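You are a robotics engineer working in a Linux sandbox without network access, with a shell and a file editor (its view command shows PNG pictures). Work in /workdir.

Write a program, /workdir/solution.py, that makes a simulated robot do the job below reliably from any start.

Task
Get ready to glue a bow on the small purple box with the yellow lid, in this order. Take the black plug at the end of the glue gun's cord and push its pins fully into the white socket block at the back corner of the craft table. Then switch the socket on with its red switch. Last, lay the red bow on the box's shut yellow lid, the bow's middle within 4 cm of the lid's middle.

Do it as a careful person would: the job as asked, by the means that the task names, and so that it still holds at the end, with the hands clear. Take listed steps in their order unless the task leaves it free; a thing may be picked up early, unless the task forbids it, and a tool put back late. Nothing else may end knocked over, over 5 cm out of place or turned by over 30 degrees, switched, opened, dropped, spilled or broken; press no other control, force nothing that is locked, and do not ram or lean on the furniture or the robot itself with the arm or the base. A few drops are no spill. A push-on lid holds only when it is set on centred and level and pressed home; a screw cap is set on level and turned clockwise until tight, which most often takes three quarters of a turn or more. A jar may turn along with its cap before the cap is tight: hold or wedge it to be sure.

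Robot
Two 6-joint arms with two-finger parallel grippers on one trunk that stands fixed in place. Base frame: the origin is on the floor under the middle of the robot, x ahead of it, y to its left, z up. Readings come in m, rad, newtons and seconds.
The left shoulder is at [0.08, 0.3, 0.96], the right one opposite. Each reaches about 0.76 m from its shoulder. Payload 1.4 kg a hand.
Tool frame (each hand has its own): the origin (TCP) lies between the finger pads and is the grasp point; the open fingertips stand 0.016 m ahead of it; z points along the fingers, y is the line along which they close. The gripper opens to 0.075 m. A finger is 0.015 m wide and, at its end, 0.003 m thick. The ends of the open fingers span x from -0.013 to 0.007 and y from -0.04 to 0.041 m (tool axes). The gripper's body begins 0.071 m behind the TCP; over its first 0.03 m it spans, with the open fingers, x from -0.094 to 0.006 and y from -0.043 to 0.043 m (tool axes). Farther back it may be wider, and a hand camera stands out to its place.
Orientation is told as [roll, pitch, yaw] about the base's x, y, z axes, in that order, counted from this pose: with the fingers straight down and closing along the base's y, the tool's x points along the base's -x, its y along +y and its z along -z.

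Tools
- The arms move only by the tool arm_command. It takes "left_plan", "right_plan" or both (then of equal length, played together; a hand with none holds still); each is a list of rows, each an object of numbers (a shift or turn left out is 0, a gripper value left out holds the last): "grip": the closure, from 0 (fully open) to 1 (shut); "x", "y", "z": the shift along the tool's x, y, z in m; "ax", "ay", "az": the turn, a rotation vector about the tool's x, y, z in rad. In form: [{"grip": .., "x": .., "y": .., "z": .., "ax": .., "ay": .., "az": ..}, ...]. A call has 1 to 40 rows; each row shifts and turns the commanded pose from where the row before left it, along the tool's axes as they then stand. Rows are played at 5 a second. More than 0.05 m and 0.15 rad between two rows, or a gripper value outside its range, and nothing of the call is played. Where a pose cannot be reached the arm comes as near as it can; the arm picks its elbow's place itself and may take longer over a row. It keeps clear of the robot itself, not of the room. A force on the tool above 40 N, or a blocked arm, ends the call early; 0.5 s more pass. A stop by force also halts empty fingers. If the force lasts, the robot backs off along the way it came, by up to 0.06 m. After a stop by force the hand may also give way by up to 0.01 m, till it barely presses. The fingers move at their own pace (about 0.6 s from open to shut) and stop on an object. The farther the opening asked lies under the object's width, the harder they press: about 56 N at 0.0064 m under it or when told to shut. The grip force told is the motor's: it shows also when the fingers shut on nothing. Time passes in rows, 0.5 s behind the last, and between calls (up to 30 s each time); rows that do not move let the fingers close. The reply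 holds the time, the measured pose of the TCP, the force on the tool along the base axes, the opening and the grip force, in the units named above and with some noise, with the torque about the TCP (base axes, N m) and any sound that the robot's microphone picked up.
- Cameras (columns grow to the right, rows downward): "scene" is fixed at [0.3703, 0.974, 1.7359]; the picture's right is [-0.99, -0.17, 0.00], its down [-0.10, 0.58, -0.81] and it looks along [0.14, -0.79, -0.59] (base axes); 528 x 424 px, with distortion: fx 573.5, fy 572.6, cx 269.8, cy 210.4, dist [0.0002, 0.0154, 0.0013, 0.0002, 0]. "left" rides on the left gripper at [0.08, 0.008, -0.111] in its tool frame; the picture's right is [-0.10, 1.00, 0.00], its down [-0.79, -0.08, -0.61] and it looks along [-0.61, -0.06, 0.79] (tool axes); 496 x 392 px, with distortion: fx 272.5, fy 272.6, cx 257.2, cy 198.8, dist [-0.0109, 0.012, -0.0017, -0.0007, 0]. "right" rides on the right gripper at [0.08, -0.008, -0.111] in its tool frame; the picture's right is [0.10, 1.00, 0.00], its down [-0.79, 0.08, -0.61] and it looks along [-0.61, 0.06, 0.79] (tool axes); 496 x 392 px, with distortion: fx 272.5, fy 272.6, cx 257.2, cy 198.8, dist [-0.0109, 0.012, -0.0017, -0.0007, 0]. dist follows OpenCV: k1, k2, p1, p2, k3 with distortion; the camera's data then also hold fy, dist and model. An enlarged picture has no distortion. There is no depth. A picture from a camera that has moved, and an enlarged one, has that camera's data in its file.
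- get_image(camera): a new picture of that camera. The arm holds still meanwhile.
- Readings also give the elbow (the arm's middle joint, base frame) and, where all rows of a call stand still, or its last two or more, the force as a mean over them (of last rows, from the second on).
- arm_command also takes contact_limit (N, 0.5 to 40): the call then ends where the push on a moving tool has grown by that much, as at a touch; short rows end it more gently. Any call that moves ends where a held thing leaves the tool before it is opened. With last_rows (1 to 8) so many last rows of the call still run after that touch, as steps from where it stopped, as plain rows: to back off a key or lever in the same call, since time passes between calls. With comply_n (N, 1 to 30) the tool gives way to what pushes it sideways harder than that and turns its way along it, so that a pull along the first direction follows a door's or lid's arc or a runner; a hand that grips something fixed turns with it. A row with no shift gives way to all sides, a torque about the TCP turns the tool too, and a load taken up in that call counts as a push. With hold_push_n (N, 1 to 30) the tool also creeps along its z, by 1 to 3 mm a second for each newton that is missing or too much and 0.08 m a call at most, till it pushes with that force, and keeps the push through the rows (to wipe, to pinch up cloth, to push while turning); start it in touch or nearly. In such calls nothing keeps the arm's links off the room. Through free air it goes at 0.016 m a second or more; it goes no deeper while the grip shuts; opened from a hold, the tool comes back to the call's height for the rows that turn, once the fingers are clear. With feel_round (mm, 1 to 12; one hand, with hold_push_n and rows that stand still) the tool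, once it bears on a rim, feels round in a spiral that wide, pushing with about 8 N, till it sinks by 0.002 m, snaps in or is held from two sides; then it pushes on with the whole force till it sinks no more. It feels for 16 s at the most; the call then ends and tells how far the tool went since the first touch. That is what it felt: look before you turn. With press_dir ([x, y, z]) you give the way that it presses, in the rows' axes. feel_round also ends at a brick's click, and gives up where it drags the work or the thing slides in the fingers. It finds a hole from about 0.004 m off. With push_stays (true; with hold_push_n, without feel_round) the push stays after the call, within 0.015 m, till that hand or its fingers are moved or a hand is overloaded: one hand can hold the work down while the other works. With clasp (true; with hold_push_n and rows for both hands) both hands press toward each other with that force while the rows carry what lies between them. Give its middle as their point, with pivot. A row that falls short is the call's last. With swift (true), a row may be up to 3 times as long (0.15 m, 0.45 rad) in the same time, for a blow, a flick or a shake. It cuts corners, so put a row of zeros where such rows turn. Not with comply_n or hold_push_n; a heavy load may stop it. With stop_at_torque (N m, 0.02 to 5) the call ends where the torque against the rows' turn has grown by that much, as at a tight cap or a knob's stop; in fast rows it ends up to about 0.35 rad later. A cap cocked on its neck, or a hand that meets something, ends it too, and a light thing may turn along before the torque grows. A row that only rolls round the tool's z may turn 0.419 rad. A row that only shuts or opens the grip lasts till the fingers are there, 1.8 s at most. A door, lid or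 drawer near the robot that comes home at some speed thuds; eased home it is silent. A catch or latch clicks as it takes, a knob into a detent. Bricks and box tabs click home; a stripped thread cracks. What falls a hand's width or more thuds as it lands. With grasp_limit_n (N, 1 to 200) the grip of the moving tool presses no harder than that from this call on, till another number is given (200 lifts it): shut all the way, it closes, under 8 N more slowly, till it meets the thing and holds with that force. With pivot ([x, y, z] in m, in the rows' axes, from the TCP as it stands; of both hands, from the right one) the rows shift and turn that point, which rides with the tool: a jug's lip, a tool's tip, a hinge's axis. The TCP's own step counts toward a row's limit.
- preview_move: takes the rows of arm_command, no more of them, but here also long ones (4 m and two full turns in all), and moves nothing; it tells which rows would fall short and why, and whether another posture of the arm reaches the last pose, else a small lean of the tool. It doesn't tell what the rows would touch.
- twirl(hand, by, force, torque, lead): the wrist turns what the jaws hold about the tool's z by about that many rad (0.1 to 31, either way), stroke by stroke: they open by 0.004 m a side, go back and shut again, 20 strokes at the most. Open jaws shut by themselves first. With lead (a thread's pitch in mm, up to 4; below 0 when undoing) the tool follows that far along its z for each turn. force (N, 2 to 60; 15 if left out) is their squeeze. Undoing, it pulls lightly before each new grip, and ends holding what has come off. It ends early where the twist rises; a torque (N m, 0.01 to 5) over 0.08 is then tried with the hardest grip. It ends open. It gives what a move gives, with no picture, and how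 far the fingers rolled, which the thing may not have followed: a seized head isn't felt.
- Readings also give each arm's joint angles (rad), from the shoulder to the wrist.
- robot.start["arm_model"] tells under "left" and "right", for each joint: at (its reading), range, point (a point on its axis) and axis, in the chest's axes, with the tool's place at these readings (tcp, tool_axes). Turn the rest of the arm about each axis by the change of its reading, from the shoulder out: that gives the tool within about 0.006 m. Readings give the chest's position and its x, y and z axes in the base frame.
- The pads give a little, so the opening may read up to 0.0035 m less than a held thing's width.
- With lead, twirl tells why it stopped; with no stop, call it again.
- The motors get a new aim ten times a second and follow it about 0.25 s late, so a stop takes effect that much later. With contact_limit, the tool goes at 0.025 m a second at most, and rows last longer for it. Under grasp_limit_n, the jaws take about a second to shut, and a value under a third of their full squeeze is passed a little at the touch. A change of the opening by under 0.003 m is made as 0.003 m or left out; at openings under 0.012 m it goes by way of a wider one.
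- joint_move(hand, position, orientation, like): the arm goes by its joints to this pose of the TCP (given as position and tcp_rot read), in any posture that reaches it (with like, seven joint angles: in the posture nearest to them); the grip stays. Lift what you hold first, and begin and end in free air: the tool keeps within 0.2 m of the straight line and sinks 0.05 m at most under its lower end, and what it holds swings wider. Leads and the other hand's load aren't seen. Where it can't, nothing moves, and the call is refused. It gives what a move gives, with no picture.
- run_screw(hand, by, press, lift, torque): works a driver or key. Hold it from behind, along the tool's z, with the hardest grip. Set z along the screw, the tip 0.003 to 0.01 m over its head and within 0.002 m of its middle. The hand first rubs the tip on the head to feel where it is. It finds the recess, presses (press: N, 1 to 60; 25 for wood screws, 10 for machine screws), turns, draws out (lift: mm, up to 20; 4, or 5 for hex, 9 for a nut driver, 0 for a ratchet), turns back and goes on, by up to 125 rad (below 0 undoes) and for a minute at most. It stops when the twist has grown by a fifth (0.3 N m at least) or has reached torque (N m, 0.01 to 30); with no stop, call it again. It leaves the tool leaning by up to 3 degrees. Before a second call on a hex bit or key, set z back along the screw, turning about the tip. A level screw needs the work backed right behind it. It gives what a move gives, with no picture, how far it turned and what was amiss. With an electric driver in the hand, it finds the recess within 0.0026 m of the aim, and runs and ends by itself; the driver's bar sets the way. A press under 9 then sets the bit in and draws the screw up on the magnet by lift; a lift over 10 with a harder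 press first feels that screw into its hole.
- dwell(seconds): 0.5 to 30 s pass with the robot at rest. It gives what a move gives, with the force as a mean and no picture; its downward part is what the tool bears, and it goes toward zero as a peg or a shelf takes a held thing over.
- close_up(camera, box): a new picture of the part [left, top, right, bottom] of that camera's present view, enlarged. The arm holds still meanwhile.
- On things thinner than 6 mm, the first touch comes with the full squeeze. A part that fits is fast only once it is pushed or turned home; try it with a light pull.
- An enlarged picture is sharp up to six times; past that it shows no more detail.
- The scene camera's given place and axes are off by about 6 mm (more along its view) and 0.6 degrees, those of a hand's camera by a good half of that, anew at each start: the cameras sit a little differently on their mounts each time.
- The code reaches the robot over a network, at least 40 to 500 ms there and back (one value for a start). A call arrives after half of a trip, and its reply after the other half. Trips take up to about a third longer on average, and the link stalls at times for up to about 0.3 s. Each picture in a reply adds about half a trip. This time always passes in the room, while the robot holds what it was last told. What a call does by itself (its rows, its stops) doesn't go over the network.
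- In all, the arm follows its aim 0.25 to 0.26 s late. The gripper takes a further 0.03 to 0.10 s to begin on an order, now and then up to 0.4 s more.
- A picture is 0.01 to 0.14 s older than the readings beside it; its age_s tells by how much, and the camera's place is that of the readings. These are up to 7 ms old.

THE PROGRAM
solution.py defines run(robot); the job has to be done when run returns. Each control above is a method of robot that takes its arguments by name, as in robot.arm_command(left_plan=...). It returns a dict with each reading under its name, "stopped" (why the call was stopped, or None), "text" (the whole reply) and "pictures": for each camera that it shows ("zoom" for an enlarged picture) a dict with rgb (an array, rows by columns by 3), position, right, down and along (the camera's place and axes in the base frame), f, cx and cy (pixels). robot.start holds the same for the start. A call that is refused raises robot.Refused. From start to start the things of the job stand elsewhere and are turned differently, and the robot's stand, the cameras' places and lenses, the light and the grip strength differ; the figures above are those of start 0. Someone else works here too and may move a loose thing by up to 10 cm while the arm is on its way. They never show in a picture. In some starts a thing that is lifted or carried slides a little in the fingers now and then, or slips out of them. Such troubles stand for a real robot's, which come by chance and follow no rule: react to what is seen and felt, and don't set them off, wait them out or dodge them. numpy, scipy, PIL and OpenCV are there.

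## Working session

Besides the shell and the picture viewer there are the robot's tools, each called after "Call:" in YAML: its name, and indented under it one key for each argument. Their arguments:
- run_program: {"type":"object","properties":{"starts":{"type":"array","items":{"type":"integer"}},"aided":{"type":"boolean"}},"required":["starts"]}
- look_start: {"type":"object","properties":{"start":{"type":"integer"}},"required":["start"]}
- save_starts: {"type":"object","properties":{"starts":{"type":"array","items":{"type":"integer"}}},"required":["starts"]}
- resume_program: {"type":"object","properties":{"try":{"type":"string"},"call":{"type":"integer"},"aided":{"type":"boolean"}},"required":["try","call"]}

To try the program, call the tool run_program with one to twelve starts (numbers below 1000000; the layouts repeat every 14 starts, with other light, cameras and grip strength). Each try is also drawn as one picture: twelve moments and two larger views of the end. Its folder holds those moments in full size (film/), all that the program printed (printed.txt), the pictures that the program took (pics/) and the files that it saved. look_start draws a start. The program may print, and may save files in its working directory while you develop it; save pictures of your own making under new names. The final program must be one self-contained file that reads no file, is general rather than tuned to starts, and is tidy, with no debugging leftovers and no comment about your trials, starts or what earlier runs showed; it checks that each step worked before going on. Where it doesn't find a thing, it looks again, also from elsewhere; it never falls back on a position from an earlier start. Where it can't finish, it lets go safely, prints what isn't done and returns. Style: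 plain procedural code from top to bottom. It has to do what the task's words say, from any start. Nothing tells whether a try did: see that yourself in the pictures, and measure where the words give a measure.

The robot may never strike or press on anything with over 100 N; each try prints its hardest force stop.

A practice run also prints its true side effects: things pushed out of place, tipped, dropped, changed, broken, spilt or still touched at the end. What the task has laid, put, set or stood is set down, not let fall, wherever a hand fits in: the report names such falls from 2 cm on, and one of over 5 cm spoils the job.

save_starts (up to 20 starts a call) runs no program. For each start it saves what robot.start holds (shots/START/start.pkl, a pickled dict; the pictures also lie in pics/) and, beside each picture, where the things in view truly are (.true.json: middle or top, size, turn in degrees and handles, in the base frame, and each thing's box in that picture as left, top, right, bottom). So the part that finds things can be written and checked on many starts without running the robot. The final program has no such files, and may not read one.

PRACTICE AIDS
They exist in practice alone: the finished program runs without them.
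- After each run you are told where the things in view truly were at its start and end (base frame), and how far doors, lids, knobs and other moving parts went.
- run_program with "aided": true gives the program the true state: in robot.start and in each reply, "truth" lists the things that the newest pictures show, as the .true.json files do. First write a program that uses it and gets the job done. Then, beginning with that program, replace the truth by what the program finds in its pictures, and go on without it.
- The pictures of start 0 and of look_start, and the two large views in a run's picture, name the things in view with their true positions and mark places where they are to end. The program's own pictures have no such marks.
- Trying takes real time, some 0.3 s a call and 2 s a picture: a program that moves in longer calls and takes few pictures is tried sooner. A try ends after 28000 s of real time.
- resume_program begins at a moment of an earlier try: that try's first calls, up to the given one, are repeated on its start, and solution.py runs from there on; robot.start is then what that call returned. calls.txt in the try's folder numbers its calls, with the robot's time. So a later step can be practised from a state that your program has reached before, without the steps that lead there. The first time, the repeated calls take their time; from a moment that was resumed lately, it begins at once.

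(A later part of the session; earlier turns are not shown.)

View /workdir/pics/m0.png

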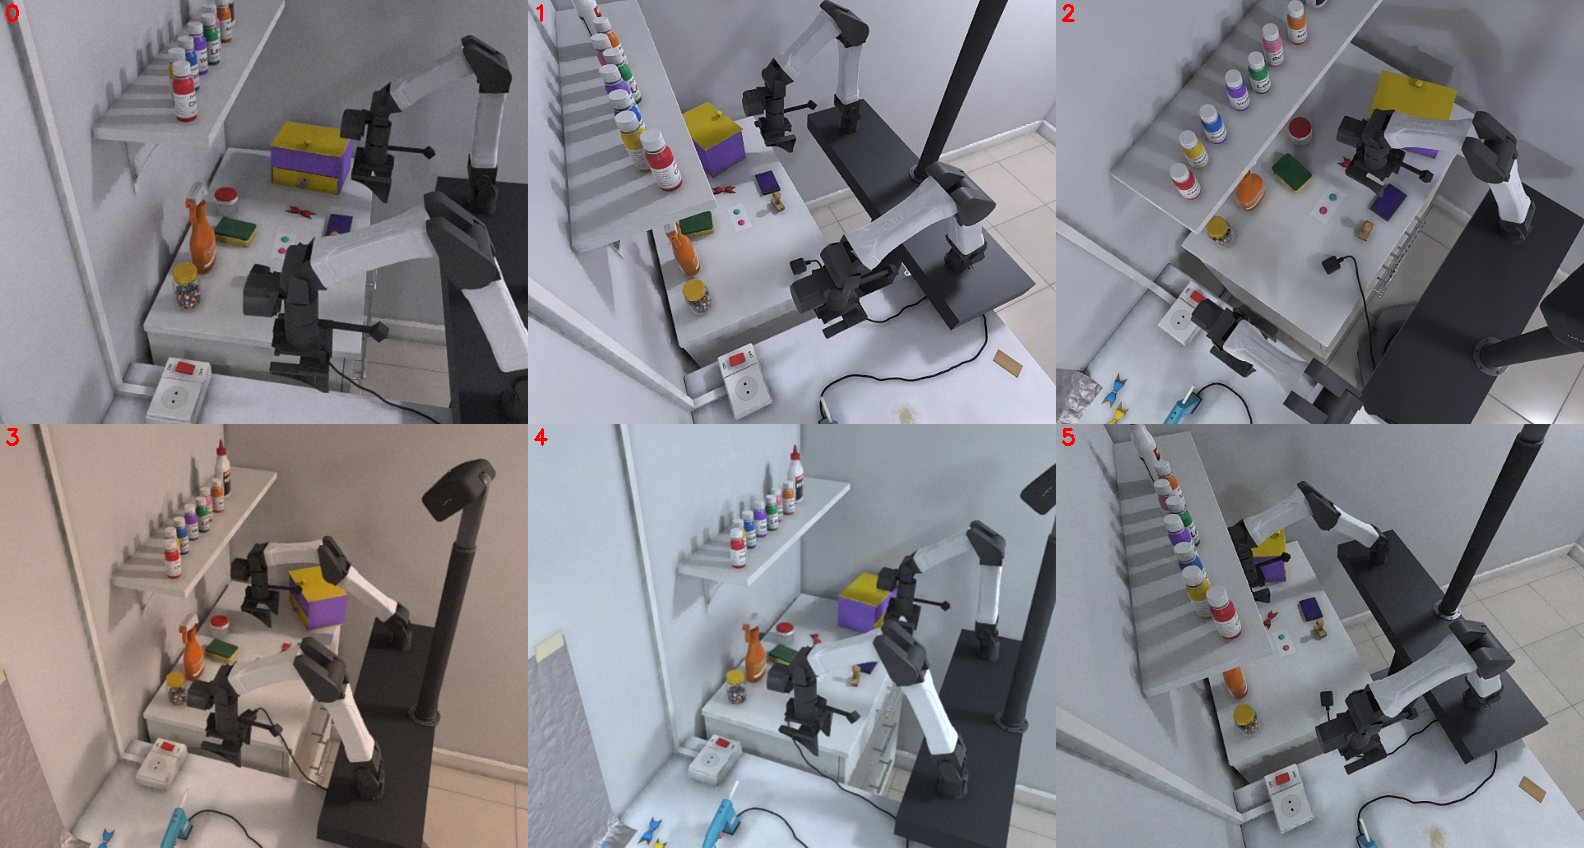

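View /workdir/pics/m1.png

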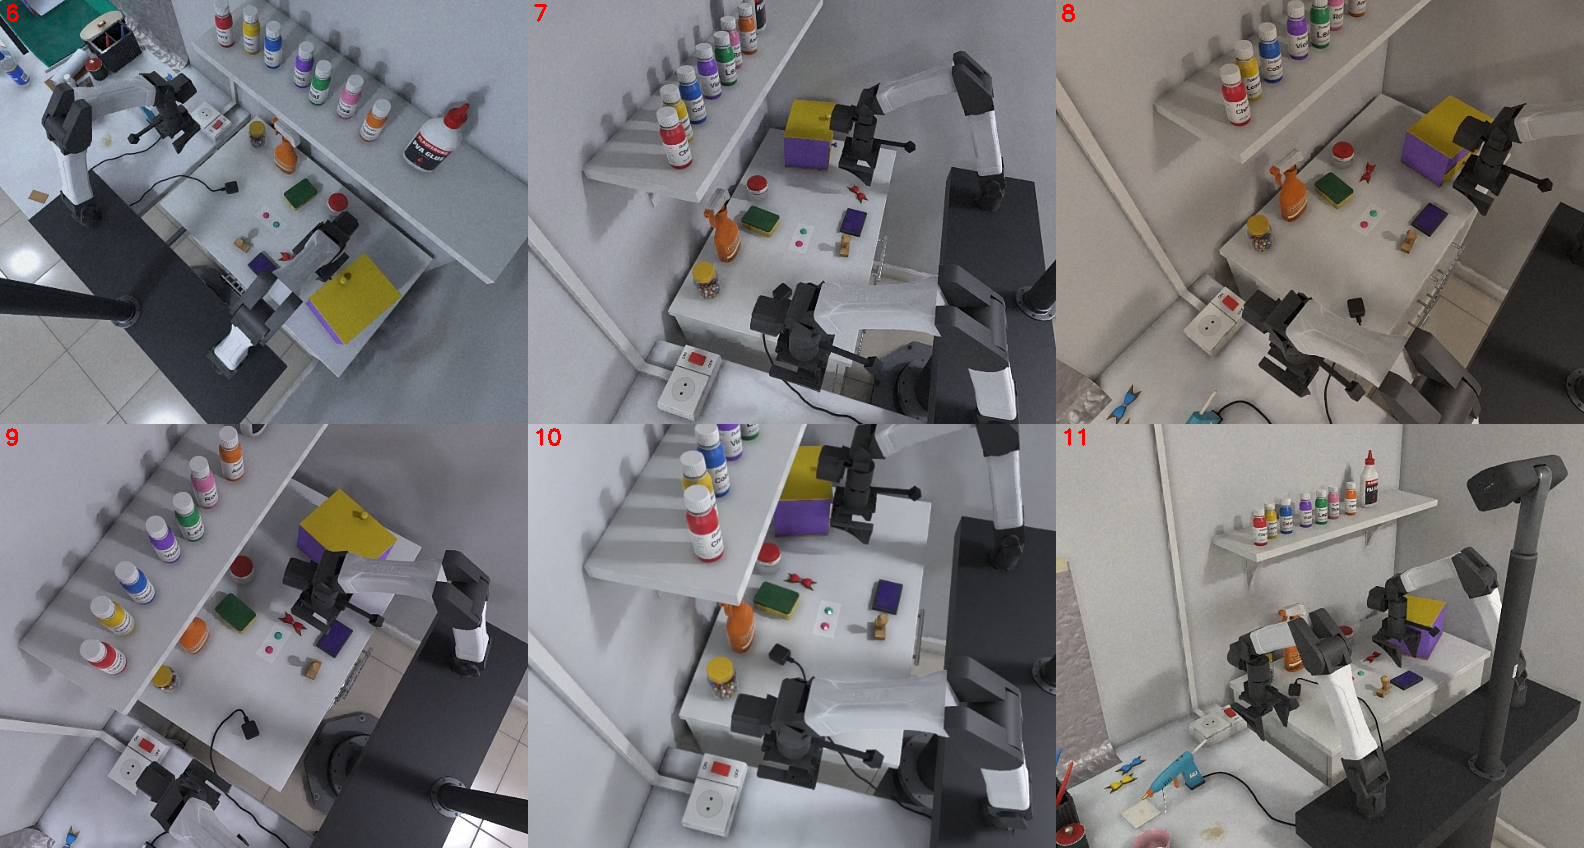

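View /workdir/pics/m2.png

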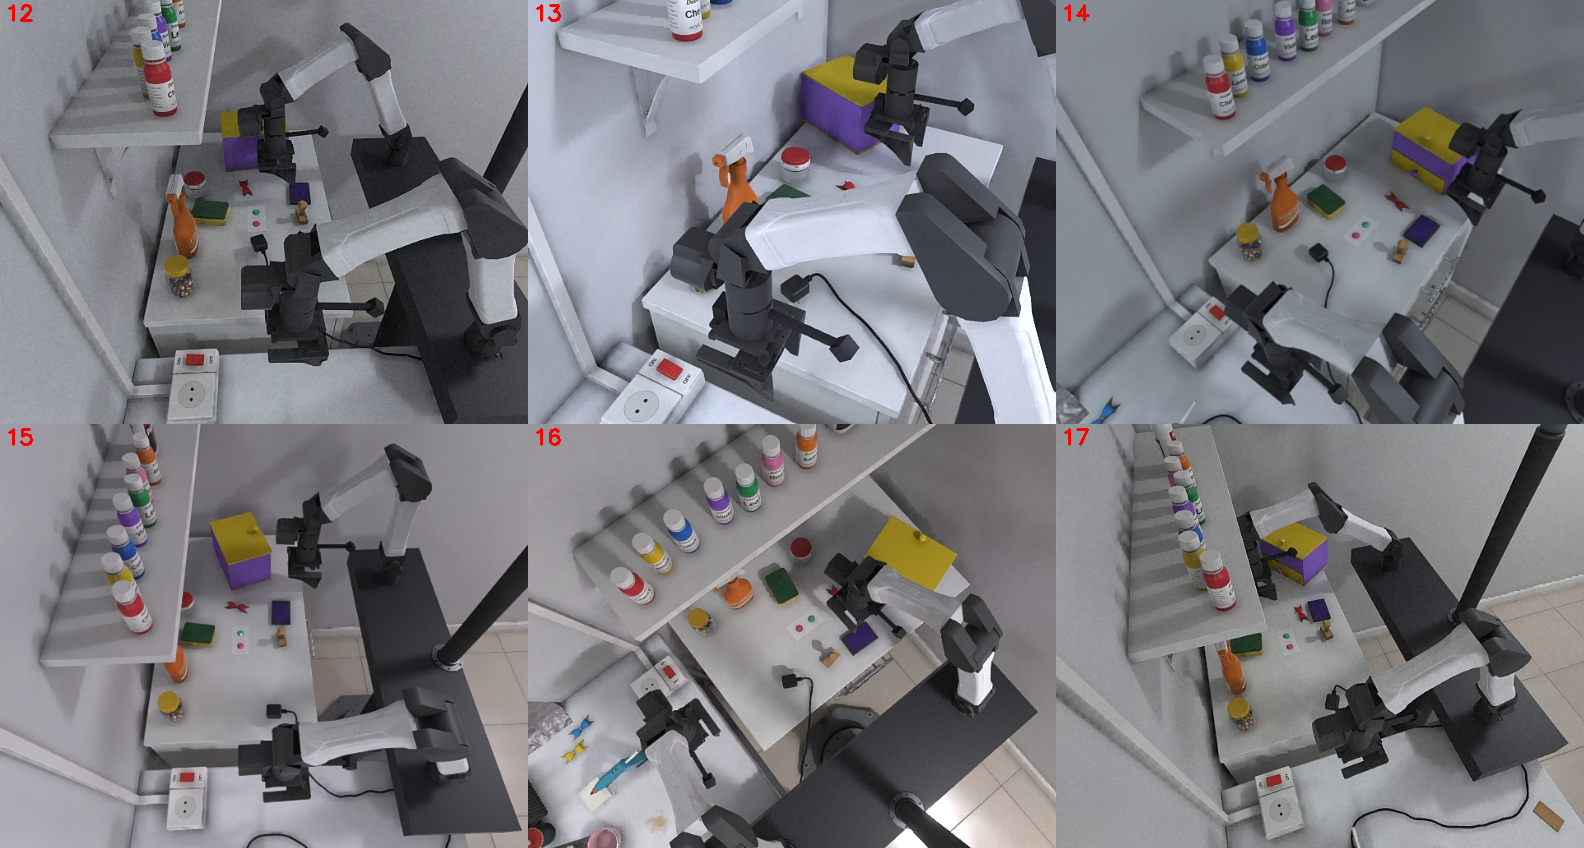

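```bash
cd /workdir; cat > solution.py <<'E'
import numpy as np, pickle
from scipy.spatial.transform import Rotation as Rot
R0=np.diag([-1.,1,-1])
def rot(rpy): return Rot.from_euler('xyz',rpy).as_matrix()@R0
def proj(p,X):
    d=np.array(X)-p['position']; z=d@p['along']
    return np.array([p['cx']+p['f']*(d@p['right'])/z,p['cy']+p['f']*(d@p['down'])/z])
def zoom(robot,cam,p,X,half):
    u=proj(p,X); h,w=p['rgb'].shape[:2]
    u=np.clip(u,[half,half],[w-half,h-half])
    r=robot.close_up(camera=cam,box=[int(u[0]-half),int(u[1]-half),int(u[0]+half),int(u[1]+half)])
    z=r['pictures']['zoom']; print({k:(v.shape if k=='rgb' else v) for k,v in z.items()}, list(r.keys()))
    return r
def run(robot):
    s=robot.start
    T={t['name']:t for t in s['truth']} if isinstance(s['truth'],list) else s['truth']
    print(T.keys())
    r=robot.arm_command(left_plan=[{'z':-0.04}]*3,right_plan=[{'z':-0.04}]*3)
    print(r['text']); print(r.keys(), r['pictures'].keys())
    r=robot.arm_command(left_plan=[{}]*3,right_plan=[{}]*3); print(r['left_position'],r['right_position'])
    r=robot.arm_command(left_plan=[{}]*3,right_plan=[{}]*3); print(r['left_position'],r['right_position'])
    p=robot.get_image(camera='scene')['pictures']['scene']
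    zoom(robot,'scene',p,T['glue gun plug']['centre'],30)
    zoom(robot,'scene',p,[0.68,0.33,0.8],44)
    zoom(robot,'scene',p,T['bow']['centre'],30)
    r=robot.joint_move(hand='left',position=[0.64,0.34,0.93],orientation=[0,0,0]); print(r['text'])
    r=robot.get_image(camera='left'); p=r['pictures']['left']; print(r['text'])
    zoom(robot,'left',p,[0.68,0.33,0.8],100)
    zoom(robot,'left',p,[0.68,0.35,0.8],40)
    P=np.array(T['glue gun plug']['centre'])
    r=robot.joint_move(hand='left',position=[0.45,0.2,1.0],orientation=[0,0,0]); print(r['text'])
    r=robot.joint_move(hand='left',position=list(P+[-0.04,0,0.09]),orientation=[0,0,0]); print(r['text'])
    r=robot.get_image(camera='left'); p=r['pictures']['left']; print(r['text'])
    zoom(robot,'left',p,P,50)
    print(robot.preview_move(left_plan=[{'az':1.0},{'az':1.0},{'az':1.0}])['text'])
E
```

```text
(no output)
```

Call:
run_program:
  starts: [14]
  aided: true

```text
start 14: the program crashed; ended at 6 s after 8 calls; force stops 0; side effects: none; picture: runs/003_start14/film.png
truly, at the start (base frame, m): glue gun plug middle [0.576, 0.032, 0.841], turned -101.0 degrees; table socket middle [0.68, 0.35, 0.791], turned -90.0 degrees; socket switch middle [0.68, 0.282, 0.803], turned to -11.0 degrees (shut -11.0, open 11.0); bow middle [0.523, -0.25, 0.825], turned 162.0 degrees; keepsake box middle [0.516, -0.433, 0.882], turned 171.0 degrees; glue gun cord middle [0.324, 0.332, 0.78]; ink pad middle [0.415, -0.2, 0.827], turned -93.0 degrees; hot glue stick middle [0.54, 0.47, 0.867], slid to 0.0 (shut 0.0, open 0.049); rubber stamp middle [0.42, -0.1, 0.851], turned -82.0 degrees; keepsake box drawer middle [0.519, -0.415, 0.842], slid to 0.0 (shut 0.0, open 0.095); keepsake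 box lid middle [0.517, -0.429, 0.948], turned to -0.0 degrees (shut 0.0, open 110.0); glue gun middle [0.54, 0.554, 0.815], turned 90.0 degrees; glue gun trigger middle [0.54, 0.547, 0.807], turned to -0.0 degrees (shut 0.0, open 24.0); top craft chest drawer middle [0.502, -0.18, 0.697], slid to 0.0 (shut 0.0, open 0.353); stick-on gem middle [0.545, -0.13, 0.825], turned -90.0 degrees; backing card middle [0.545, -0.107, 0.82], turned -90.0 degrees
truly, at the end (base frame, m): glue gun plug middle [0.576, 0.032, 0.841], turned -101.0 degrees; table socket middle [0.68, 0.35, 0.791], turned -90.0 degrees; socket switch middle [0.68, 0.282, 0.803], turned to -11.0 degrees (shut -11.0, open 11.0); bow middle [0.523, -0.25, 0.825], turned 162.0 degrees; keepsake box middle [0.516, -0.433, 0.882], turned 171.0 degrees; ink pad middle [0.415, -0.2, 0.827], turned -93.0 degrees; glue gun cord middle [0.324, 0.332, 0.78]; keepsake box lid middle [0.517, -0.429, 0.948], turned to -0.0 degrees (shut 0.0, open 110.0); hot glue stick middle [0.54, 0.47, 0.867], slid to 0.0 (shut 0.0, open 0.049); rubber stamp middle [0.42, -0.1, 0.851], turned -82.0 degrees; keepsake box drawer middle [0.519, -0.415, 0.842], slid to 0.0 (shut 0.0, open 0.095); glue gun middle [0.54, 0.554, 0.815], turned 90.0 degrees; stick-on gem middle [0.545, -0.13, 0.825], turned -90.0 degrees; glue gun trigger middle [0.54, 0.547, 0.807], turned to -0.0 degrees (shut 0.0, open 24.0); backing card middle [0.545, -0.107, 0.82], turned -90.0 degrees; stick-on gem middle [0.545, -0.085, 0.825], turned -90.0 degrees
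truly, parts that move: socket switch turns from -11 (shut) to 11 (open) degrees: -11 at the start, -11 to -11 on the way, -11 at the end; hot glue stick slides from 0 (shut) to 49 (open) mm: 0 at the start, 0 to 0 on the way, 0 at the end; keepsake box drawer slides from 0 (shut) to 95 (open) mm: 0 at the start, 0 to 0 on the way, 0 at the end; keepsake box lid turns from 0 (shut) to 110 (open) degrees: -0 at the start, -0 to -0 on the way, -0 at the end; glue gun trigger turns from 0 (shut) to 24 (open) degrees: -0 at the start, -0 to -0 on the way, -0 at the end; top craft chest drawer slides from 0 (shut) to 353 (open) mm: 0 at the start, 0 to 0 on the way, 0 at the end
1]
left joints allow a turn about the tool's z of: [2.094, -2.094]
right joints allow a turn about the tool's z of: [2.094, -2.094]
chest position: [-0.0001, 0.0002, 0.96]
chest axes: [[1.0, 0.0, 0.0], [0.0, 1.0, 0.0], [0.0, 0.0, 1.0]]
dict_keys(['stopped', 'text', 'clock', 'left_position', 'left_tcp_rot', 'left_force', 'left_ft_torque', 'left_finger_gap', 'left_finger_force', 'left_joint angles', 'left_elbow', 'right_position', 'right_tcp_rot', 'right_force', 'right_ft_torque', 'right_finger_gap', 'right_finger_force', 'right_joint angles', 'right_elbow', "left joints allow a turn about the tool's z of", "right joints allow a turn about the tool's z of", 'chest position', 'chest axes', 'truth', 'pictures']) dict_keys([])
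[0.3972, 0.2989, 1.0044] [0.3061, -0.3, 1.0025]
[0.3973, 0.2989, 1.0045] [0.3061, -0.3, 1.0026]
{'position': array([0.2036, 0.4782, 1.7051]), 'right': array([-0.7927, -0.6096,  0.    ]), 'down': array([-0.4708,  0.6123, -0.6352]), 'along': array([ 0.3872, -0.5035, -0.7724]), 'f': 2976.3, 'cx': 333.2, 'cy': -75.2, 'age_s': 0.102, 'rgb': (425, 528, 3)} ['stopped', 'text', '7.08 times; it has an f, cx and cy of its own', 'truth', 'pictures']
{'position': array([0.2036, 0.4782, 1.7051]), 'right': array([-0.7927, -0.6096,  0.    ]), 'down': array([-0.4708,  0.6123, -0.6352]), 'along': array([ 0.3872, -0.5035, -0.7724]), 'f': 2030.5, 'cx': 875.8, 'cy': -336.1, 'age_s': 0.114, 'rgb': (425, 528, 3)} ['stopped', 'text', '4.83 times; it has an f, cx and cy of its own', 'truth', 'pictures']
{'position': array([0.2036, 0.4782, 1.7051]), 'right': array([-0.7927, -0.6096,  0.    ]), 'down': array([-0.4708,  0.6123, -0.6352]), 'along': array([ 0.3872, -0.5035, -0.7724]), 'f': 2972.3, 'cx': -218.1, 'cy': 307.4, 'age_s': 0.094, 'rgb': (425, 528, 3)} ['stopped', 'text', '7.07 times; it has an f, cx and cy of its own', 'truth', 'pictures']
Traceback (most recent call last):
  File "solution.py", line 26, in run
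    r=robot.joint_move(hand='left',position=[0.64,0.34,0.93],orientation=[0,0,0]); print(r['text'])
Refused: it found no way there; nothing moved
```

```bash
cd /workdir; ls -R runs/003_start14 | head -50; head -c 2500 runs/003_start14/printed.txt; cat runs/003_start14/calls.txt; python3 - <<'E'
import cv2,glob,numpy as np
f=sorted(glob.glob('/workdir/runs/003_start14/pics/*zoom*.png')); print(f)
cv2.imwrite('/workdir/pics/a.png',np.hstack([cv2.imread(x) for x in f]))
E
```

```text
runs/003_start14:
calls.txt
film
film.png
pics
printed.txt
solution.py

runs/003_start14/film:
00_0s.png
01_0s.png
02_0s.png
03_4s.png
04_4s.png
05_4s.png
06_4s.png
07_4s.png
08_4s.png
09_6s.png
10_6s.png
11_6s.png

runs/003_start14/pics:
000_left.json
000_left.png
000_right.json
000_right.png
000_scene.json
000_scene.png
004_scene.json
004_scene.png
005_zoom.json
005_zoom.png
006_zoom.json
006_zoom.png
007_zoom.json
007_zoom.png
dict_keys(['glue gun plug', 'table socket', 'socket switch', 'bow', 'keepsake box', 'glue gun cord', 'ink pad', 'hot glue stick', 'rubber stamp', 'keepsake box drawer', 'keepsake box lid', 'glue gun', 'glue gun trigger', 'top craft chest drawer', 'stick-on gem', 'backing card'])
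clock: 1.3
left_position: [0.3975, 0.2992, 1.0041]
left_tcp_rot: [0.007, -0.001, -0.011]
left_force: [-7.4, 0.5, -3.2]
left_ft_torque: [-0.02, -0.05, 0.03]
left_finger_gap: 0.0749
left_finger_force: 0.2
left_joint angles: [0.007, 0.442, 0.0, 1.185, 1.511, 1.578, -0.003]
left_elbow: [0.1931, 0.2991, 1.1991]
right_position: [0.3059, -0.2999, 1.0024]
right_tcp_rot: [0.007, 0.014, 0.002]
right_force: [-2.9, -0.3, -3.0]
right_ft_torque: [0.0, -0.05, 0.02]
right_finger_gap: 0.0749
right_finger_force: 0.0
right_joint angles: [-0.003, 0.082, 0.0, 1.655, 1.419, 1.564, -0.005]
right_elbow: [0.1021, -0.2999, 1.2231]
left joints allow a turn about the tool's z of: [2.094, -2.094]
right joints allow a turn about the tool's z of: [2.094, -2.094]
chest position: [-0.0001, 0.0002, 0.96]
chest axes: [[1.0, 0.0, 0.0], [0.0, 1.0, 0.0], [0.0, 0.0, 1.0]]
dict_keys(['stopped', 'text', 'clock', 'left_position', 'left_tcp_rot', 'left_force', 'left_ft_torque', 'left_finger_gap', 'left_finger_force', 'left_joint angles', 'left_elbow', 'right_position', 'right_tcp_rot', 'right_force', 'right_ft_torque', 'right_finger_gap', 'right_finger_force', 'right_joint angles', 'right_elbow', "left joints allow a turn about the tool's z of", "right joints allow a turn about the tool's z of", 'chest position', 'chest axes', 'truth', 'pictures']) dict_keys([])
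[0.3972, 0.2989, 1.0044] [0.3061, -0.3, 1.0025]
[0.3973, 0.2989, 1.0045] [0.3061, -0.3, 1.0026]
{'position': array([0.2036, 0.4782, 1.7051]), 'right': array([-0.7927, -0.6096,  0.    ]), 'down': array([-0.4708,  0.6123, -0.6352]), 'along': array([ 0.3872, -0.5035, -0.7724]), 'f': 2976.3, 'cx': 333.2, 'cy': -75.2, 'age_s': 0.102, 'rgb': (425, 528, 3)} ['stopped', 'text', '7.08 times; it has an f, cx and cy of its own', 'truth', 'pictures']
{'position': array([0.2036, 0.4782, 1.7051]), 'right': array([-0.7927, -0.6096,  0.    ]), 'down': array([-0.4708,  0.6123, -0.6352]), 'along': array([ 0.3872, -0.5035, -0.7724]), 'f': 2030.5, 'cx': 875.8, 'cy': -336.1, 'age_s': 0.114, 'rgb': (425, 528, 3)} ['stopped', 'text', '4.83 times; it has an f, cx and cy of its own', 'truth', 'pictures']
{'position': array([0.2036, 0.4782, 1.7051]), 'right': array([-0.7927, -0.6096,  0.    1 1.3 s arm_command
2 2.7 s arm_command
3 4.0 s arm_command
4 4.3 s get_image
5 4.6 s close_up
6 5.0 s close_up
7 5.4 s close_up
['/workdir/runs/003_start14/pics/005_zoom.png', '/workdir/runs/003_start14/pics/006_zoom.png', '/workdir/runs/003_start14/pics/007_zoom.png']
```

View /workdir/pics/a.png

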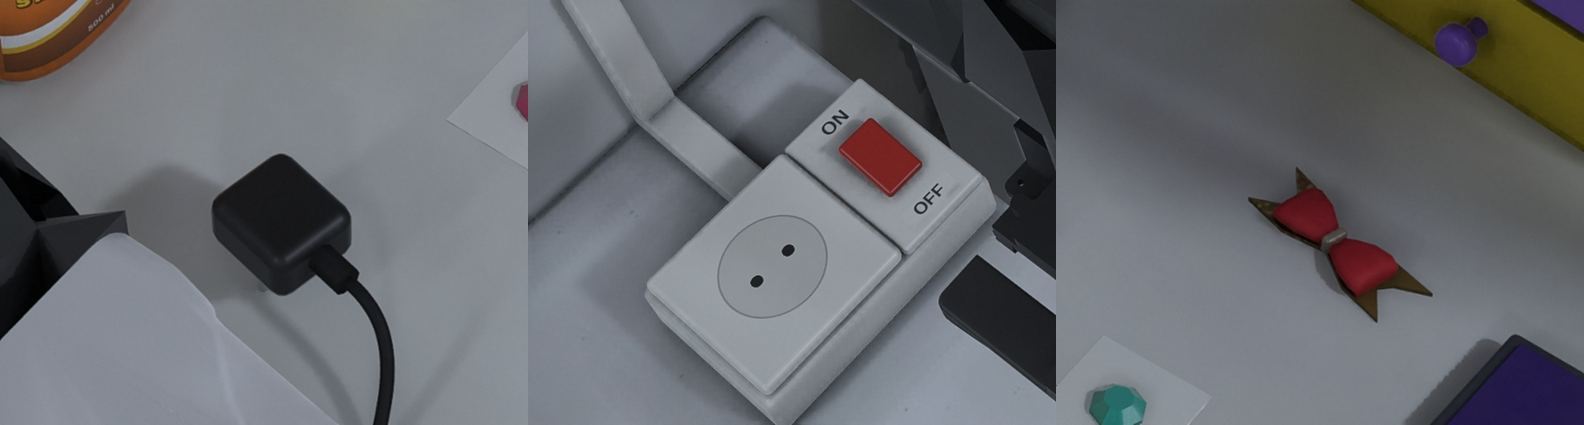

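```bash
cd /workdir; cat > kin.py <<'E'
import numpy as np, pickle
from scipy.spatial.transform import Rotation as Rot
from scipy.optimize import least_squares
R0=np.diag([-1.,1,-1])
def rot(rpy): return Rot.from_euler('xyz',rpy).as_matrix()@R0
def rv(v): return Rot.from_rotvec(v).as_matrix()
d=pickle.load(open('/workdir/shots/0/start.pkl','rb'))
M=d['arm_model']; CH=np.array([0,0,0.96])
J=[0,1,3,4,5,6]
def fk(m,q,pts=False):
    R=np.eye(3); t=np.zeros(3); P=[]
    for i in J:
        a=np.array(m['axis'][i]); a=a/np.linalg.norm(a); p=np.array(m['point'][i])
        P.append(R@p+t+CH)
        Ri=rv(a*(q[i]-m['at'][i])); t=R@(p-Ri@p)+t; R=R@Ri
    out=(R@np.array(m['tcp'])+t+CH, R@np.array(m['tool_axes']).T)
    return out+(np.array(P),) if pts else out
def ik(m,p,R,q0=None):
    lo=np.array(m['range'])[J,0]; hi=np.array(m['range'])[J,1]
    q0=np.array(m['at'] if q0 is None else q0)
    def res(x):
        q=np.zeros(7); q[J]=x; pp,RR=fk(m,q)
        return np.r_[pp-p,0.3*Rot.from_matrix(RR@R.T).as_rotvec()]
    s=least_squares(res,np.clip(q0[J],lo+1e-3,hi-1e-3),bounds=(lo,hi),max_nfev=60)
    q=np.zeros(7); q[J]=s.x
    return q,np.linalg.norm(s.fun),np.min(np.minimum(s.x-lo,hi-s.x))
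def pose(az,tilt): return rot([0,-tilt,az])
if __name__=='__main__':
    np.set_printoptions(precision=3,suppress=True)
    m=M['left']
    print(fk(m,[0.007, 0.442, 0.0, 1.185, 1.511, 1.578, -0.003]))
    print(pose(0,0.5))
    for x,y in [(0.58,0.35),(0.63,0.35),(0.68,0.35),(0.68,0.4),(0.73,0.4)]:
        for z in [0.815,0.87,0.93]:
            o=[]
            for t in range(0,65,5):
                q,e,mg=ik(m,np.array([x,y,z]),pose(0,np.radians(t)))
                o.append(f'{t}:{q[3]:.2f}' if e<1e-3 else f'{t}:--')
            print(x,y,z,' '.join(o))
    for P in [(0.576,0.032),(0.391,0.03),(0.435,0.149),(0.535,0.14),(0.49,0.012)]:
      for t in (30,40):
        o=[]
        for az in range(-165,181,15):
            q,e,mg=ik(m,np.array([*P,0.851]),pose(np.radians(az),np.radians(t)))
            if e<1e-3:o.append(f'{az}:{mg:.2f}')
        print(P,t,' '.join(o))
E
python3 kin.py
```

```text
(array([0.398, 0.299, 1.004]), array([[-1.   ,  0.01 ,  0.004],
       [ 0.01 ,  1.   ,  0.007],
       [-0.004,  0.007, -1.   ]]))
[[-0.878  0.     0.479]
 [ 0.     1.     0.   ]
 [-0.479  0.    -0.878]]
0.58 0.35 0.815 0:-- 5:-- 10:0.44 15:0.85 20:1.08 25:1.26 30:1.42 35:1.56 40:1.68 45:1.79 50:1.89 55:1.98 60:2.06
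0.58 0.35 0.87 0:-- 5:-- 10:-- 15:0.63 20:0.93 25:1.14 30:1.32 35:1.47 40:1.60 45:1.72 50:1.83 55:1.93 60:2.02
0.58 0.35 0.93 0:-- 5:-- 10:-- 15:-- 20:0.61 25:0.92 30:1.13 35:1.31 40:1.46 45:1.59 50:1.72 55:1.83 60:1.93
0.63 0.35 0.815 0:-- 5:-- 10:-- 15:-- 20:-- 25:0.76 30:1.01 35:1.21 40:1.36 45:1.50 50:1.61 55:1.71 60:1.80
0.63 0.35 0.87 0:-- 5:-- 10:-- 15:-- 20:-- 25:0.49 30:0.87 35:1.10 40:1.27 45:1.42 50:1.55 55:1.67 60:1.77
0.63 0.35 0.93 0:-- 5:-- 10:-- 15:-- 20:-- 25:-- 30:0.52 35:0.88 40:1.10 45:1.28 50:1.43 55:1.56 60:1.68
0.68 0.35 0.815 0:-- 5:-- 10:-- 15:-- 20:-- 25:-- 30:-- 35:0.63 40:0.92 45:1.12 50:1.27 55:1.40 60:1.50
0.68 0.35 0.87 0:-- 5:-- 10:-- 15:-- 20:-- 25:-- 30:-- 35:-- 40:0.79 45:1.03 50:1.20 55:1.35 60:1.47
0.68 0.35 0.93 0:-- 5:-- 10:-- 15:-- 20:-- 25:-- 30:-- 35:-- 40:0.38 45:0.83 50:1.06 55:1.23 60:1.37
0.68 0.4 0.815 0:-- 5:-- 10:-- 15:-- 20:-- 25:-- 30:-- 35:0.45 40:0.84 45:1.05 50:1.21 55:1.35 60:1.45
0.68 0.4 0.87 0:-- 5:-- 10:-- 15:-- 20:-- 25:-- 30:-- 35:-- 40:0.68 45:0.95 50:1.14 55:1.29 60:1.42
0.68 0.4 0.93 0:-- 5:-- 10:-- 15:-- 20:-- 25:-- 30:-- 35:-- 40:-- 45:0.72 50:0.98 55:1.17 60:1.32
0.73 0.4 0.815 0:-- 5:-- 10:-- 15:-- 20:-- 25:-- 30:-- 35:-- 40:-- 45:-- 50:0.66 55:0.90 60:1.06
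0.73 0.4 0.87 0:-- 5:-- 10:-- 15:-- 20:-- 25:-- 30:-- 35:-- 40:-- 45:-- 50:0.47 55:0.82 60:1.01
0.73 0.4 0.93 0:-- 5:-- 10:-- 15:-- 20:-- 25:-- 30:-- 35:-- 40:-- 45:-- 50:-- 55:0.59 60:0.88
(0.576, 0.032) 30 -60:0.57 -45:0.73 -30:0.78 -15:0.75 0:0.64 15:0.21
(0.576, 0.032) 40 -75:0.74 -60:0.99 -45:1.13 -30:1.19 -15:1.16 0:1.05 15:0.84 30:0.42
(0.391, 0.03) 30 -135:0.25 -120:0.55 -105:0.76 -90:0.94 -75:1.09 -60:1.18 -45:1.15 -30:1.15 -15:1.16 0:1.06 15:0.90 30:0.71 45:0.48 60:0.19
(0.391, 0.03) 40 -135:0.15 -120:0.47 -105:0.82 -90:0.95 -75:1.06 -60:0.98 -45:0.94 -30:0.94 -15:0.99 0:1.05 15:0.93 30:0.74 45:0.40 60:0.08
(0.435, 0.149) 30 -120:0.20 -105:0.50 -90:0.77 -75:0.96 -60:1.10 -45:1.07 -30:1.04 -15:1.04 0:1.07 15:1.11 30:0.97 45:0.79 60:0.52 75:0.23
(0.435, 0.149) 40 -120:0.09 -105:0.41 -90:0.75 -75:0.93 -60:0.97 -45:0.88 -30:0.84 -15:0.84 0:0.88 15:0.96 30:0.94 45:0.78 60:0.44 75:0.11
(0.535, 0.14) 30 -105:0.19 -90:0.47 -75:0.69 -60:0.87 -45:1.00 -30:1.07 -15:1.08 0:1.04 15:0.94 30:0.79 45:0.59 60:0.34 75:0.02
(0.535, 0.14) 40 -105:0.14 -90:0.54 -75:0.87 -60:1.04 -45:1.20 -30:1.31 -15:1.30 0:1.30 15:1.12 30:0.98 45:0.72 60:0.36
(0.49, 0.012) 30 -120:0.03 -105:0.39 -90:0.64 -75:0.82 -60:0.95 -45:1.02 -30:1.03 -15:0.99 0:0.89 15:0.74 30:0.52 45:0.23
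(0.49, 0.012) 40 -105:0.48 -90:0.83 -75:1.05 -60:1.21 -45:1.35 -30:1.37 -15:1.29 0:1.12 15:0.97 30:0.66 45:0.26
```

```bash
cd /workdir; cat > devlib.py <<'E'
import numpy as np, pickle, cv2
from scipy.spatial.transform import Rotation as Rot
np.set_printoptions(precision=4,suppress=True,linewidth=160)
R0=np.diag([-1.,1,-1])
def rot(rpy): return Rot.from_euler('xyz',rpy).as_matrix()@R0
def rpy(R): return Rot.from_matrix(R@R0).as_euler('xyz')
def rv(v): return Rot.from_rotvec(v).as_matrix()
def lg(R): return Rot.from_matrix(R).as_rotvec()
def pose(az,tilt): return rot([0,-np.radians(tilt),np.radians(az)])
S={}
LOG=[]
def note(r):
    for k,v in r.items():
        if k.startswith('left_') or k.startswith('right_') or k=='clock': S[k]=v
    if r.get('truth'): S.setdefault('T',{}).update({t['name']:t for t in r['truth']})
    return r
def cur(h): return np.array(S[h+'_position']),rot(S[h+'_tcp_rot'])
def rows_to(h,p,R,step=0.03,astep=0.12,grip=None):
    p0,Ra=cur(h); w=lg(Ra.T@R); d=np.array(p)-p0
    n=max(1,int(np.ceil(max(np.linalg.norm(d)/step,np.linalg.norm(w)/astep))))
    rows=[]
    for i in range(n):
        v=(Ra@rv(w*i/n)).T@d/n
        rows.append(dict(zip(['x','y','z','ax','ay','az'],map(float,np.r_[v,w/n]))))
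    if grip is not None: rows[0]['grip']=grip
    return rows
def cmd(robot,h,rows,**kw):
    r=note(robot.arm_command(**{h+'_plan':rows},**kw))
    if r['stopped']: print('STOP',r['stopped'])
    return r
def move(robot,h,p,R,fix=0,**kw):
    a={k:kw.pop(k) for k in ['step','astep','grip'] if k in kw}
    r=cmd(robot,h,rows_to(h,p,R,**a),**kw)
    for i in range(fix+1):
        pp,RR=cur(h); print('  move',h,'err mm',(pp-p)*1000,'deg',np.degrees(lg(RR@R.T)),'F',S[h+'_force'])
        if i<fix: r=cmd(robot,h,rows_to(h,p,R))
    return r
def proj(p,X):
    d=np.array(X)-p['position']; z=d@p['along']
    return np.array([p['cx']+p['f']*(d@p['right'])/z,p['cy']+p['f']*(d@p['down'])/z])
def keep(tag,r,cam):
    p=r['pictures'][cam]
    LOG.append(dict(tag=tag,pic=p,S=pickle.loads(pickle.dumps(S))))
    pickle.dump(LOG,open('log.pkl','wb'))
    return p
def shot(robot,cam,tag=''):
    return keep(tag,note(robot.get_image(camera=cam)),cam)
def zoom(robot,cam,p,X,half,tag=''):
    u=proj(p,X); h,w=p['rgb'].shape[:2]; hx=half*w/h
    u=np.clip(u,[hx,half],[w-hx,h-half])
    return keep(tag,note(robot.close_up(camera=cam,box=[int(u[0]-hx),int(u[1]-half),int(u[0]+hx),int(u[1]+half)])),'zoom')
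E
cat > body.py <<'E'
def run(robot):
    note(robot.start); T=S['T']
    P=np.array(T['glue gun plug']['centre']); K=np.array(T['table socket']['centre'])+[0,0,0.011]
    note(robot.arm_command(left_plan=[{'z':-0.03}]*3,right_plan=[{'z':-0.03}]*3))
    for d,az,t in [([-0.12,0,0.12],0,20),([-0.08,0,0.08],0,30),([-0.02,0,0.07],0,43),([0,0,0.045],0,43),([-0.05,0.03,0.07],-25,40),([-0.05,-0.03,0.09],25,40)]:
        move(robot,'left',K+d,pose(az,t),fix=2)
        p=shot(robot,'left','sock'); zoom(robot,'left',p,K+[0,-0.02,0],90,'sockz')
    move(robot,'left',[0.5,0.2,0.98],pose(0,30))
    for d,az,t in [([-0.06,0.01,0.09],-11,20),([-0.04,0.008,0.05],-11,43),([-0.04,0.008,0.012],-11,43)]:
        move(robot,'left',P+d,pose(az,t),fix=1)
        p=shot(robot,'left','plug'); zoom(robot,'left',p,P,60,'plugz')
    move(robot,'left',P+[-0.04,0.04,0.12],pose(-11,43))
    move(robot,'left',P+[-0.03,0.06,0.12],pose(-65,43))
    move(robot,'left',P+[-0.03,0.06,0.03],pose(-65,43))
    p=shot(robot,'left','plug'); zoom(robot,'left',p,P,50,'plugz')
    shot(robot,'scene')
E
cat devlib.py body.py > solution.py
cat > mont.py <<'E'
import cv2,glob,numpy as np,sys
def mont(ims,out,cols=3,size=(496,392)):
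    ims=[cv2.resize(i,size) if i.shape[1::-1]!=size else i for i in ims]
    while len(ims)%cols: ims.append(np.zeros_like(ims[0]))
    cv2.imwrite(out,np.vstack([np.hstack(ims[i:i+cols]) for i in range(0,len(ims),cols)]))
if __name__=='__main__':
    cols=int(sys.argv[1]); ims=[]
    for f in sys.argv[2:]:
        i=cv2.imread(f); cv2.putText(i,f.split('/')[-1][:-4],(4,16),0,0.5,(0,255,255),1); ims.append(i)
    mont(ims,'/workdir/pics/a.png',cols)
E
```

```text
(no output)
```

Call:
run_program:
  starts: [14]
  aided: true

```text
start 14: the program ran to its end; ended at 48 s after 50 calls; force stops 0; side effects: none; picture: runs/004_start14/film.png
truly, at the start (base frame, m): glue gun plug middle [0.576, 0.032, 0.841], turned -101.0 degrees; table socket middle [0.68, 0.35, 0.791], turned -90.0 degrees; socket switch middle [0.68, 0.282, 0.803], turned to -11.0 degrees (shut -11.0, open 11.0); bow middle [0.523, -0.25, 0.825], turned 162.0 degrees; keepsake box middle [0.516, -0.433, 0.882], turned 171.0 degrees; glue gun cord middle [0.324, 0.332, 0.78]; ink pad middle [0.415, -0.2, 0.827], turned -93.0 degrees; hot glue stick middle [0.54, 0.47, 0.867], slid to 0.0 (shut 0.0, open 0.049); rubber stamp middle [0.42, -0.1, 0.851], turned -82.0 degrees; keepsake box drawer middle [0.519, -0.415, 0.842], slid to 0.0 (shut 0.0, open 0.095); keepsake box lid middle [0.517, -0.429, 0.948], turned to -0.0 degrees (shut 0.0, open 110.0); glue gun middle [0.54, 0.554, 0.815], turned 90.0 degrees; glue gun trigger middle [0.54, 0.547, 0.807], turned to -0.0 degrees (shut 0.0, open 24.0); top craft chest drawer middle [0.502, -0.18, 0.697], slid to 0.0 (shut 0.0, open 0.353); stick-on gem middle [0.545, -0.13, 0.825], turned -90.0 degrees; backing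 card middle [0.545, -0.107, 0.82], turned -90.0 degrees
truly, at the end (base frame, m): glue gun plug middle [0.576, 0.032, 0.841], turned -101.0 degrees; table socket middle [0.68, 0.35, 0.791], turned -90.0 degrees; socket switch middle [0.68, 0.282, 0.803], turned to -11.0 degrees (shut -11.0, open 11.0); bow middle [0.523, -0.25, 0.825], turned 162.0 degrees; keepsake box middle [0.516, -0.433, 0.882], turned 171.0 degrees; bead jar middle [0.72, 0.12, 0.866], turned -90.0 degrees; bead jar lid middle [0.72, 0.12, 0.909], turned -90.0 degrees; stick-on gem middle [0.545, -0.085, 0.825], turned -90.0 degrees; small spray bottle middle [0.72, 0.0, 0.932], turned -90.0 degrees; ink pad middle [0.415, -0.2, 0.827], turned -93.0 degrees; backing card middle [0.545, -0.107, 0.82], turned -90.0 degrees; small spray bottle trigger middle [0.72, 0.031, 1.0], turned to -0.0 degrees (shut 0.0, open 20.0); stick-on gem middle [0.545, -0.13, 0.825], turned -90.0 degrees; rubber stamp middle [0.42, -0.1, 0.851], turned -82.0 degrees; keepsake box lid middle [0.517, -0.429, 0.948], turned to -0.0 degrees (shut 0.0, open 110.0); sponge middle [0.67, -0.12, 0.836]
truly, parts that move: socket switch turns from -11 (shut) to 11 (open) degrees: -11 at the start, -11 to -11 on the way, -11 at the end; hot glue stick slides from 0 (shut) to 49 (open) mm: 0 at the start, 0 to 0 on the way, 0 at the end; keepsake box drawer slides from 0 (shut) to 95 (open) mm: 0 at the start, 0 to 0 on the way, 0 at the end; keepsake box lid turns from 0 (shut) to 110 (open) degrees: -0 at the start, -0 to -0 on the way, -0 at the end; glue gun trigger turns from 0 (shut) to 24 (open) degrees: -0 at the start, -0 to -0 on the way, -0 at the end; top craft chest drawer slides from 0 (shut) to 353 (open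) mm: 0 at the start, 0 to 0 on the way, 0 at the end; small spray bottle trigger turns from 0 (shut) to 20 (open) degrees: -0 at the start, -0 to -0 on the way, -0 at the end
  move left err mm [ 0.6 -0.7  9.5] deg [ 0.0046 -1.0275  0.5156] F [-3.9, -0.8, -0.3]
  move left err mm [0.7 0.1 2.7] deg [-0.0007 -0.2827 -0.2865] F [-1.8, -0.6, 0.2]
  move left err mm [1.7 0.3 2. ] deg [ 0.2137 -0.5124 -0.2071] F [0.3, -1.0, 2.4]
  move left err mm [ 0.6  1.8 -1.1] deg [ 0.1992  0.3779 -0.0007] F [7.4, 0.0, 2.6]
  move left err mm [-1.6 -0.2 -7.5] deg [-0.1993  0.8364 -0.1131] F [2.9, 0.1, 1.4]
  move left err mm [-1.8 -1.1 -7.2] deg [-0.1518  0.7787  0.2588] F [6.7, -0.1, -0.4]
  move left err mm [-1.1  1.8 13.3] deg [ 0.3709 -1.1187  0.0689] F [-14.4, -0.8, -0.1]
  move left err mm [1.7 0.7 2. ] deg [-0.1671 -0.3729 -0.1568] F [-5.7, 0.3, 0.1]
  move left err mm [ 0.1 -0.6 -0.8] deg [-0.1677  0.0855 -0.1562] F [-10.6, 0.0, -0.2]
  move left err mm [ 0.1 -0.3  0.7] deg [ 0.0003 -0.201   0.1719] F [-11.8, 0.2, -0.2]
  move left err mm [ 0.2 -0.3  0.9] deg [ 0.0003 -0.201   0.1719] F [-8.2, -0.3, 0.2]
  move left err mm [-0.3  0.1 -0.3] deg [-0.126   0.3146 -0.1169] F [-13.3, -1.9, -0.2]
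  move left err mm [ -1.3  -3.6 -15.9] deg [-0.1842  1.4137  0.4894] F [7.9, 1.8, -1.3]
  move left err mm [-1.3 -0.1 -1.6] deg [ 0.0275  0.0587 -0.2101] F [-6.5, -2.3, -2.3]
  move left err mm [0.3 0.2 3.9] deg [ 0.1132 -0.1715 -0.2345] F [-3.9, -1.9, -2.8]
  move left err mm [ 1.2  3.7 11.1] deg [-0.242  -1.626  -0.2878] F [-2.1, 0.1, 0.2]
  move left err mm [0.2 0.1 0.8] deg [0.0764 0.044  0.1119] F [-5.6, -0.1, -1.4]
  move left err mm [0.2 0.  0.7] deg [0.0764 0.044  0.1119] F [-4.3, 0.8, 0.7]
  move left err mm [ 3.3 -1.3 -6.7] deg [0.0466 0.7221 0.544 ] F [5.9, -1.3, 1.5]
  move left err mm [ 0.6 -1.2 10. ] deg [-0.1857 -1.4782 -0.5331] F [-9.9, 6.9, -2.6]
  move left err mm [-4.1  1.3 -2.8] deg [ 0.559   0.8869 -0.0387] F [-10.9, 6.2, -3.2]
  move left err mm [ 1.8  0.3 -9.7] deg [-0.209   1.1757  0.3001] F [7.8, -4.5, 0.3]
  move left err mm [-1.3 -0.2 -1.6] deg [-0.0856  0.2203 -0.0032] F [3.4, -1.6, -1.2]
  move left err mm [ 2.2 -2.3 17.4] deg [-0.9243 -1.779   0.0153] F [-0.2, 1.3, 3.7]
  move left err mm [-2.   1.2 -4.5] deg [ 0.2787  0.3238 -0.3218] F [-2.9, 1.2, 0.3]
  move left err mm [ -3.   -0.5 -15.4] deg [1.2668 1.3523 0.1972] F [-1.4, 0.3, -2.6]
  move left err mm [ 2.1 -1.4 13.2] deg [-0.4992 -1.3236 -0.0581] F [1.7, -0.4, 0.6]
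  move left err mm [ 1.7 -1.4  4.1] deg [-0.2852 -0.271   0.0296] F [-0.2, -0.5, 2.6]
```

```bash
cd /workdir; ls runs/004_start14 runs/004_start14/pics | tr '\n' ' '; python3 mont.py 4 $(ls runs/004_start14/pics/*.png | grep -v 000_ | head -12); cp pics/a.png pics/b.png; python3 mont.py 3 $(ls runs/004_start14/pics/*.png | grep -v 000_ | tail -9)
```

```text
runs/004_start14: calls.txt film film.png log.pkl pics printed.txt solution.py  runs/004_start14/pics: 000_left.json 000_left.png 000_right.json 000_right.png 000_scene.json 000_scene.png 006_left.json 006_left.png 007_zoom.json 007_zoom.png 011_left.json 011_left.png 012_zoom.json 012_zoom.png 017_left.json 017_left.png 018_zoom.json 018_zoom.png 023_left.json 023_left.png 024_zoom.json 024_zoom.png 028_left.json 028_left.png 029_zoom.json 029_zoom.png 034_left.json 034_left.png 035_zoom.json 035_zoom.png 041_left.json 041_left.png 042_zoom.json 042_zoom.png 045_left.json 045_left.png 046_zoom.json 046_zoom.png 050_left.json 050_left.png 051_zoom.json 051_zoom.png 056_left.json 056_left.png 057_zoom.json 057_zoom.png 058_scene.json 058_scene.png 
```

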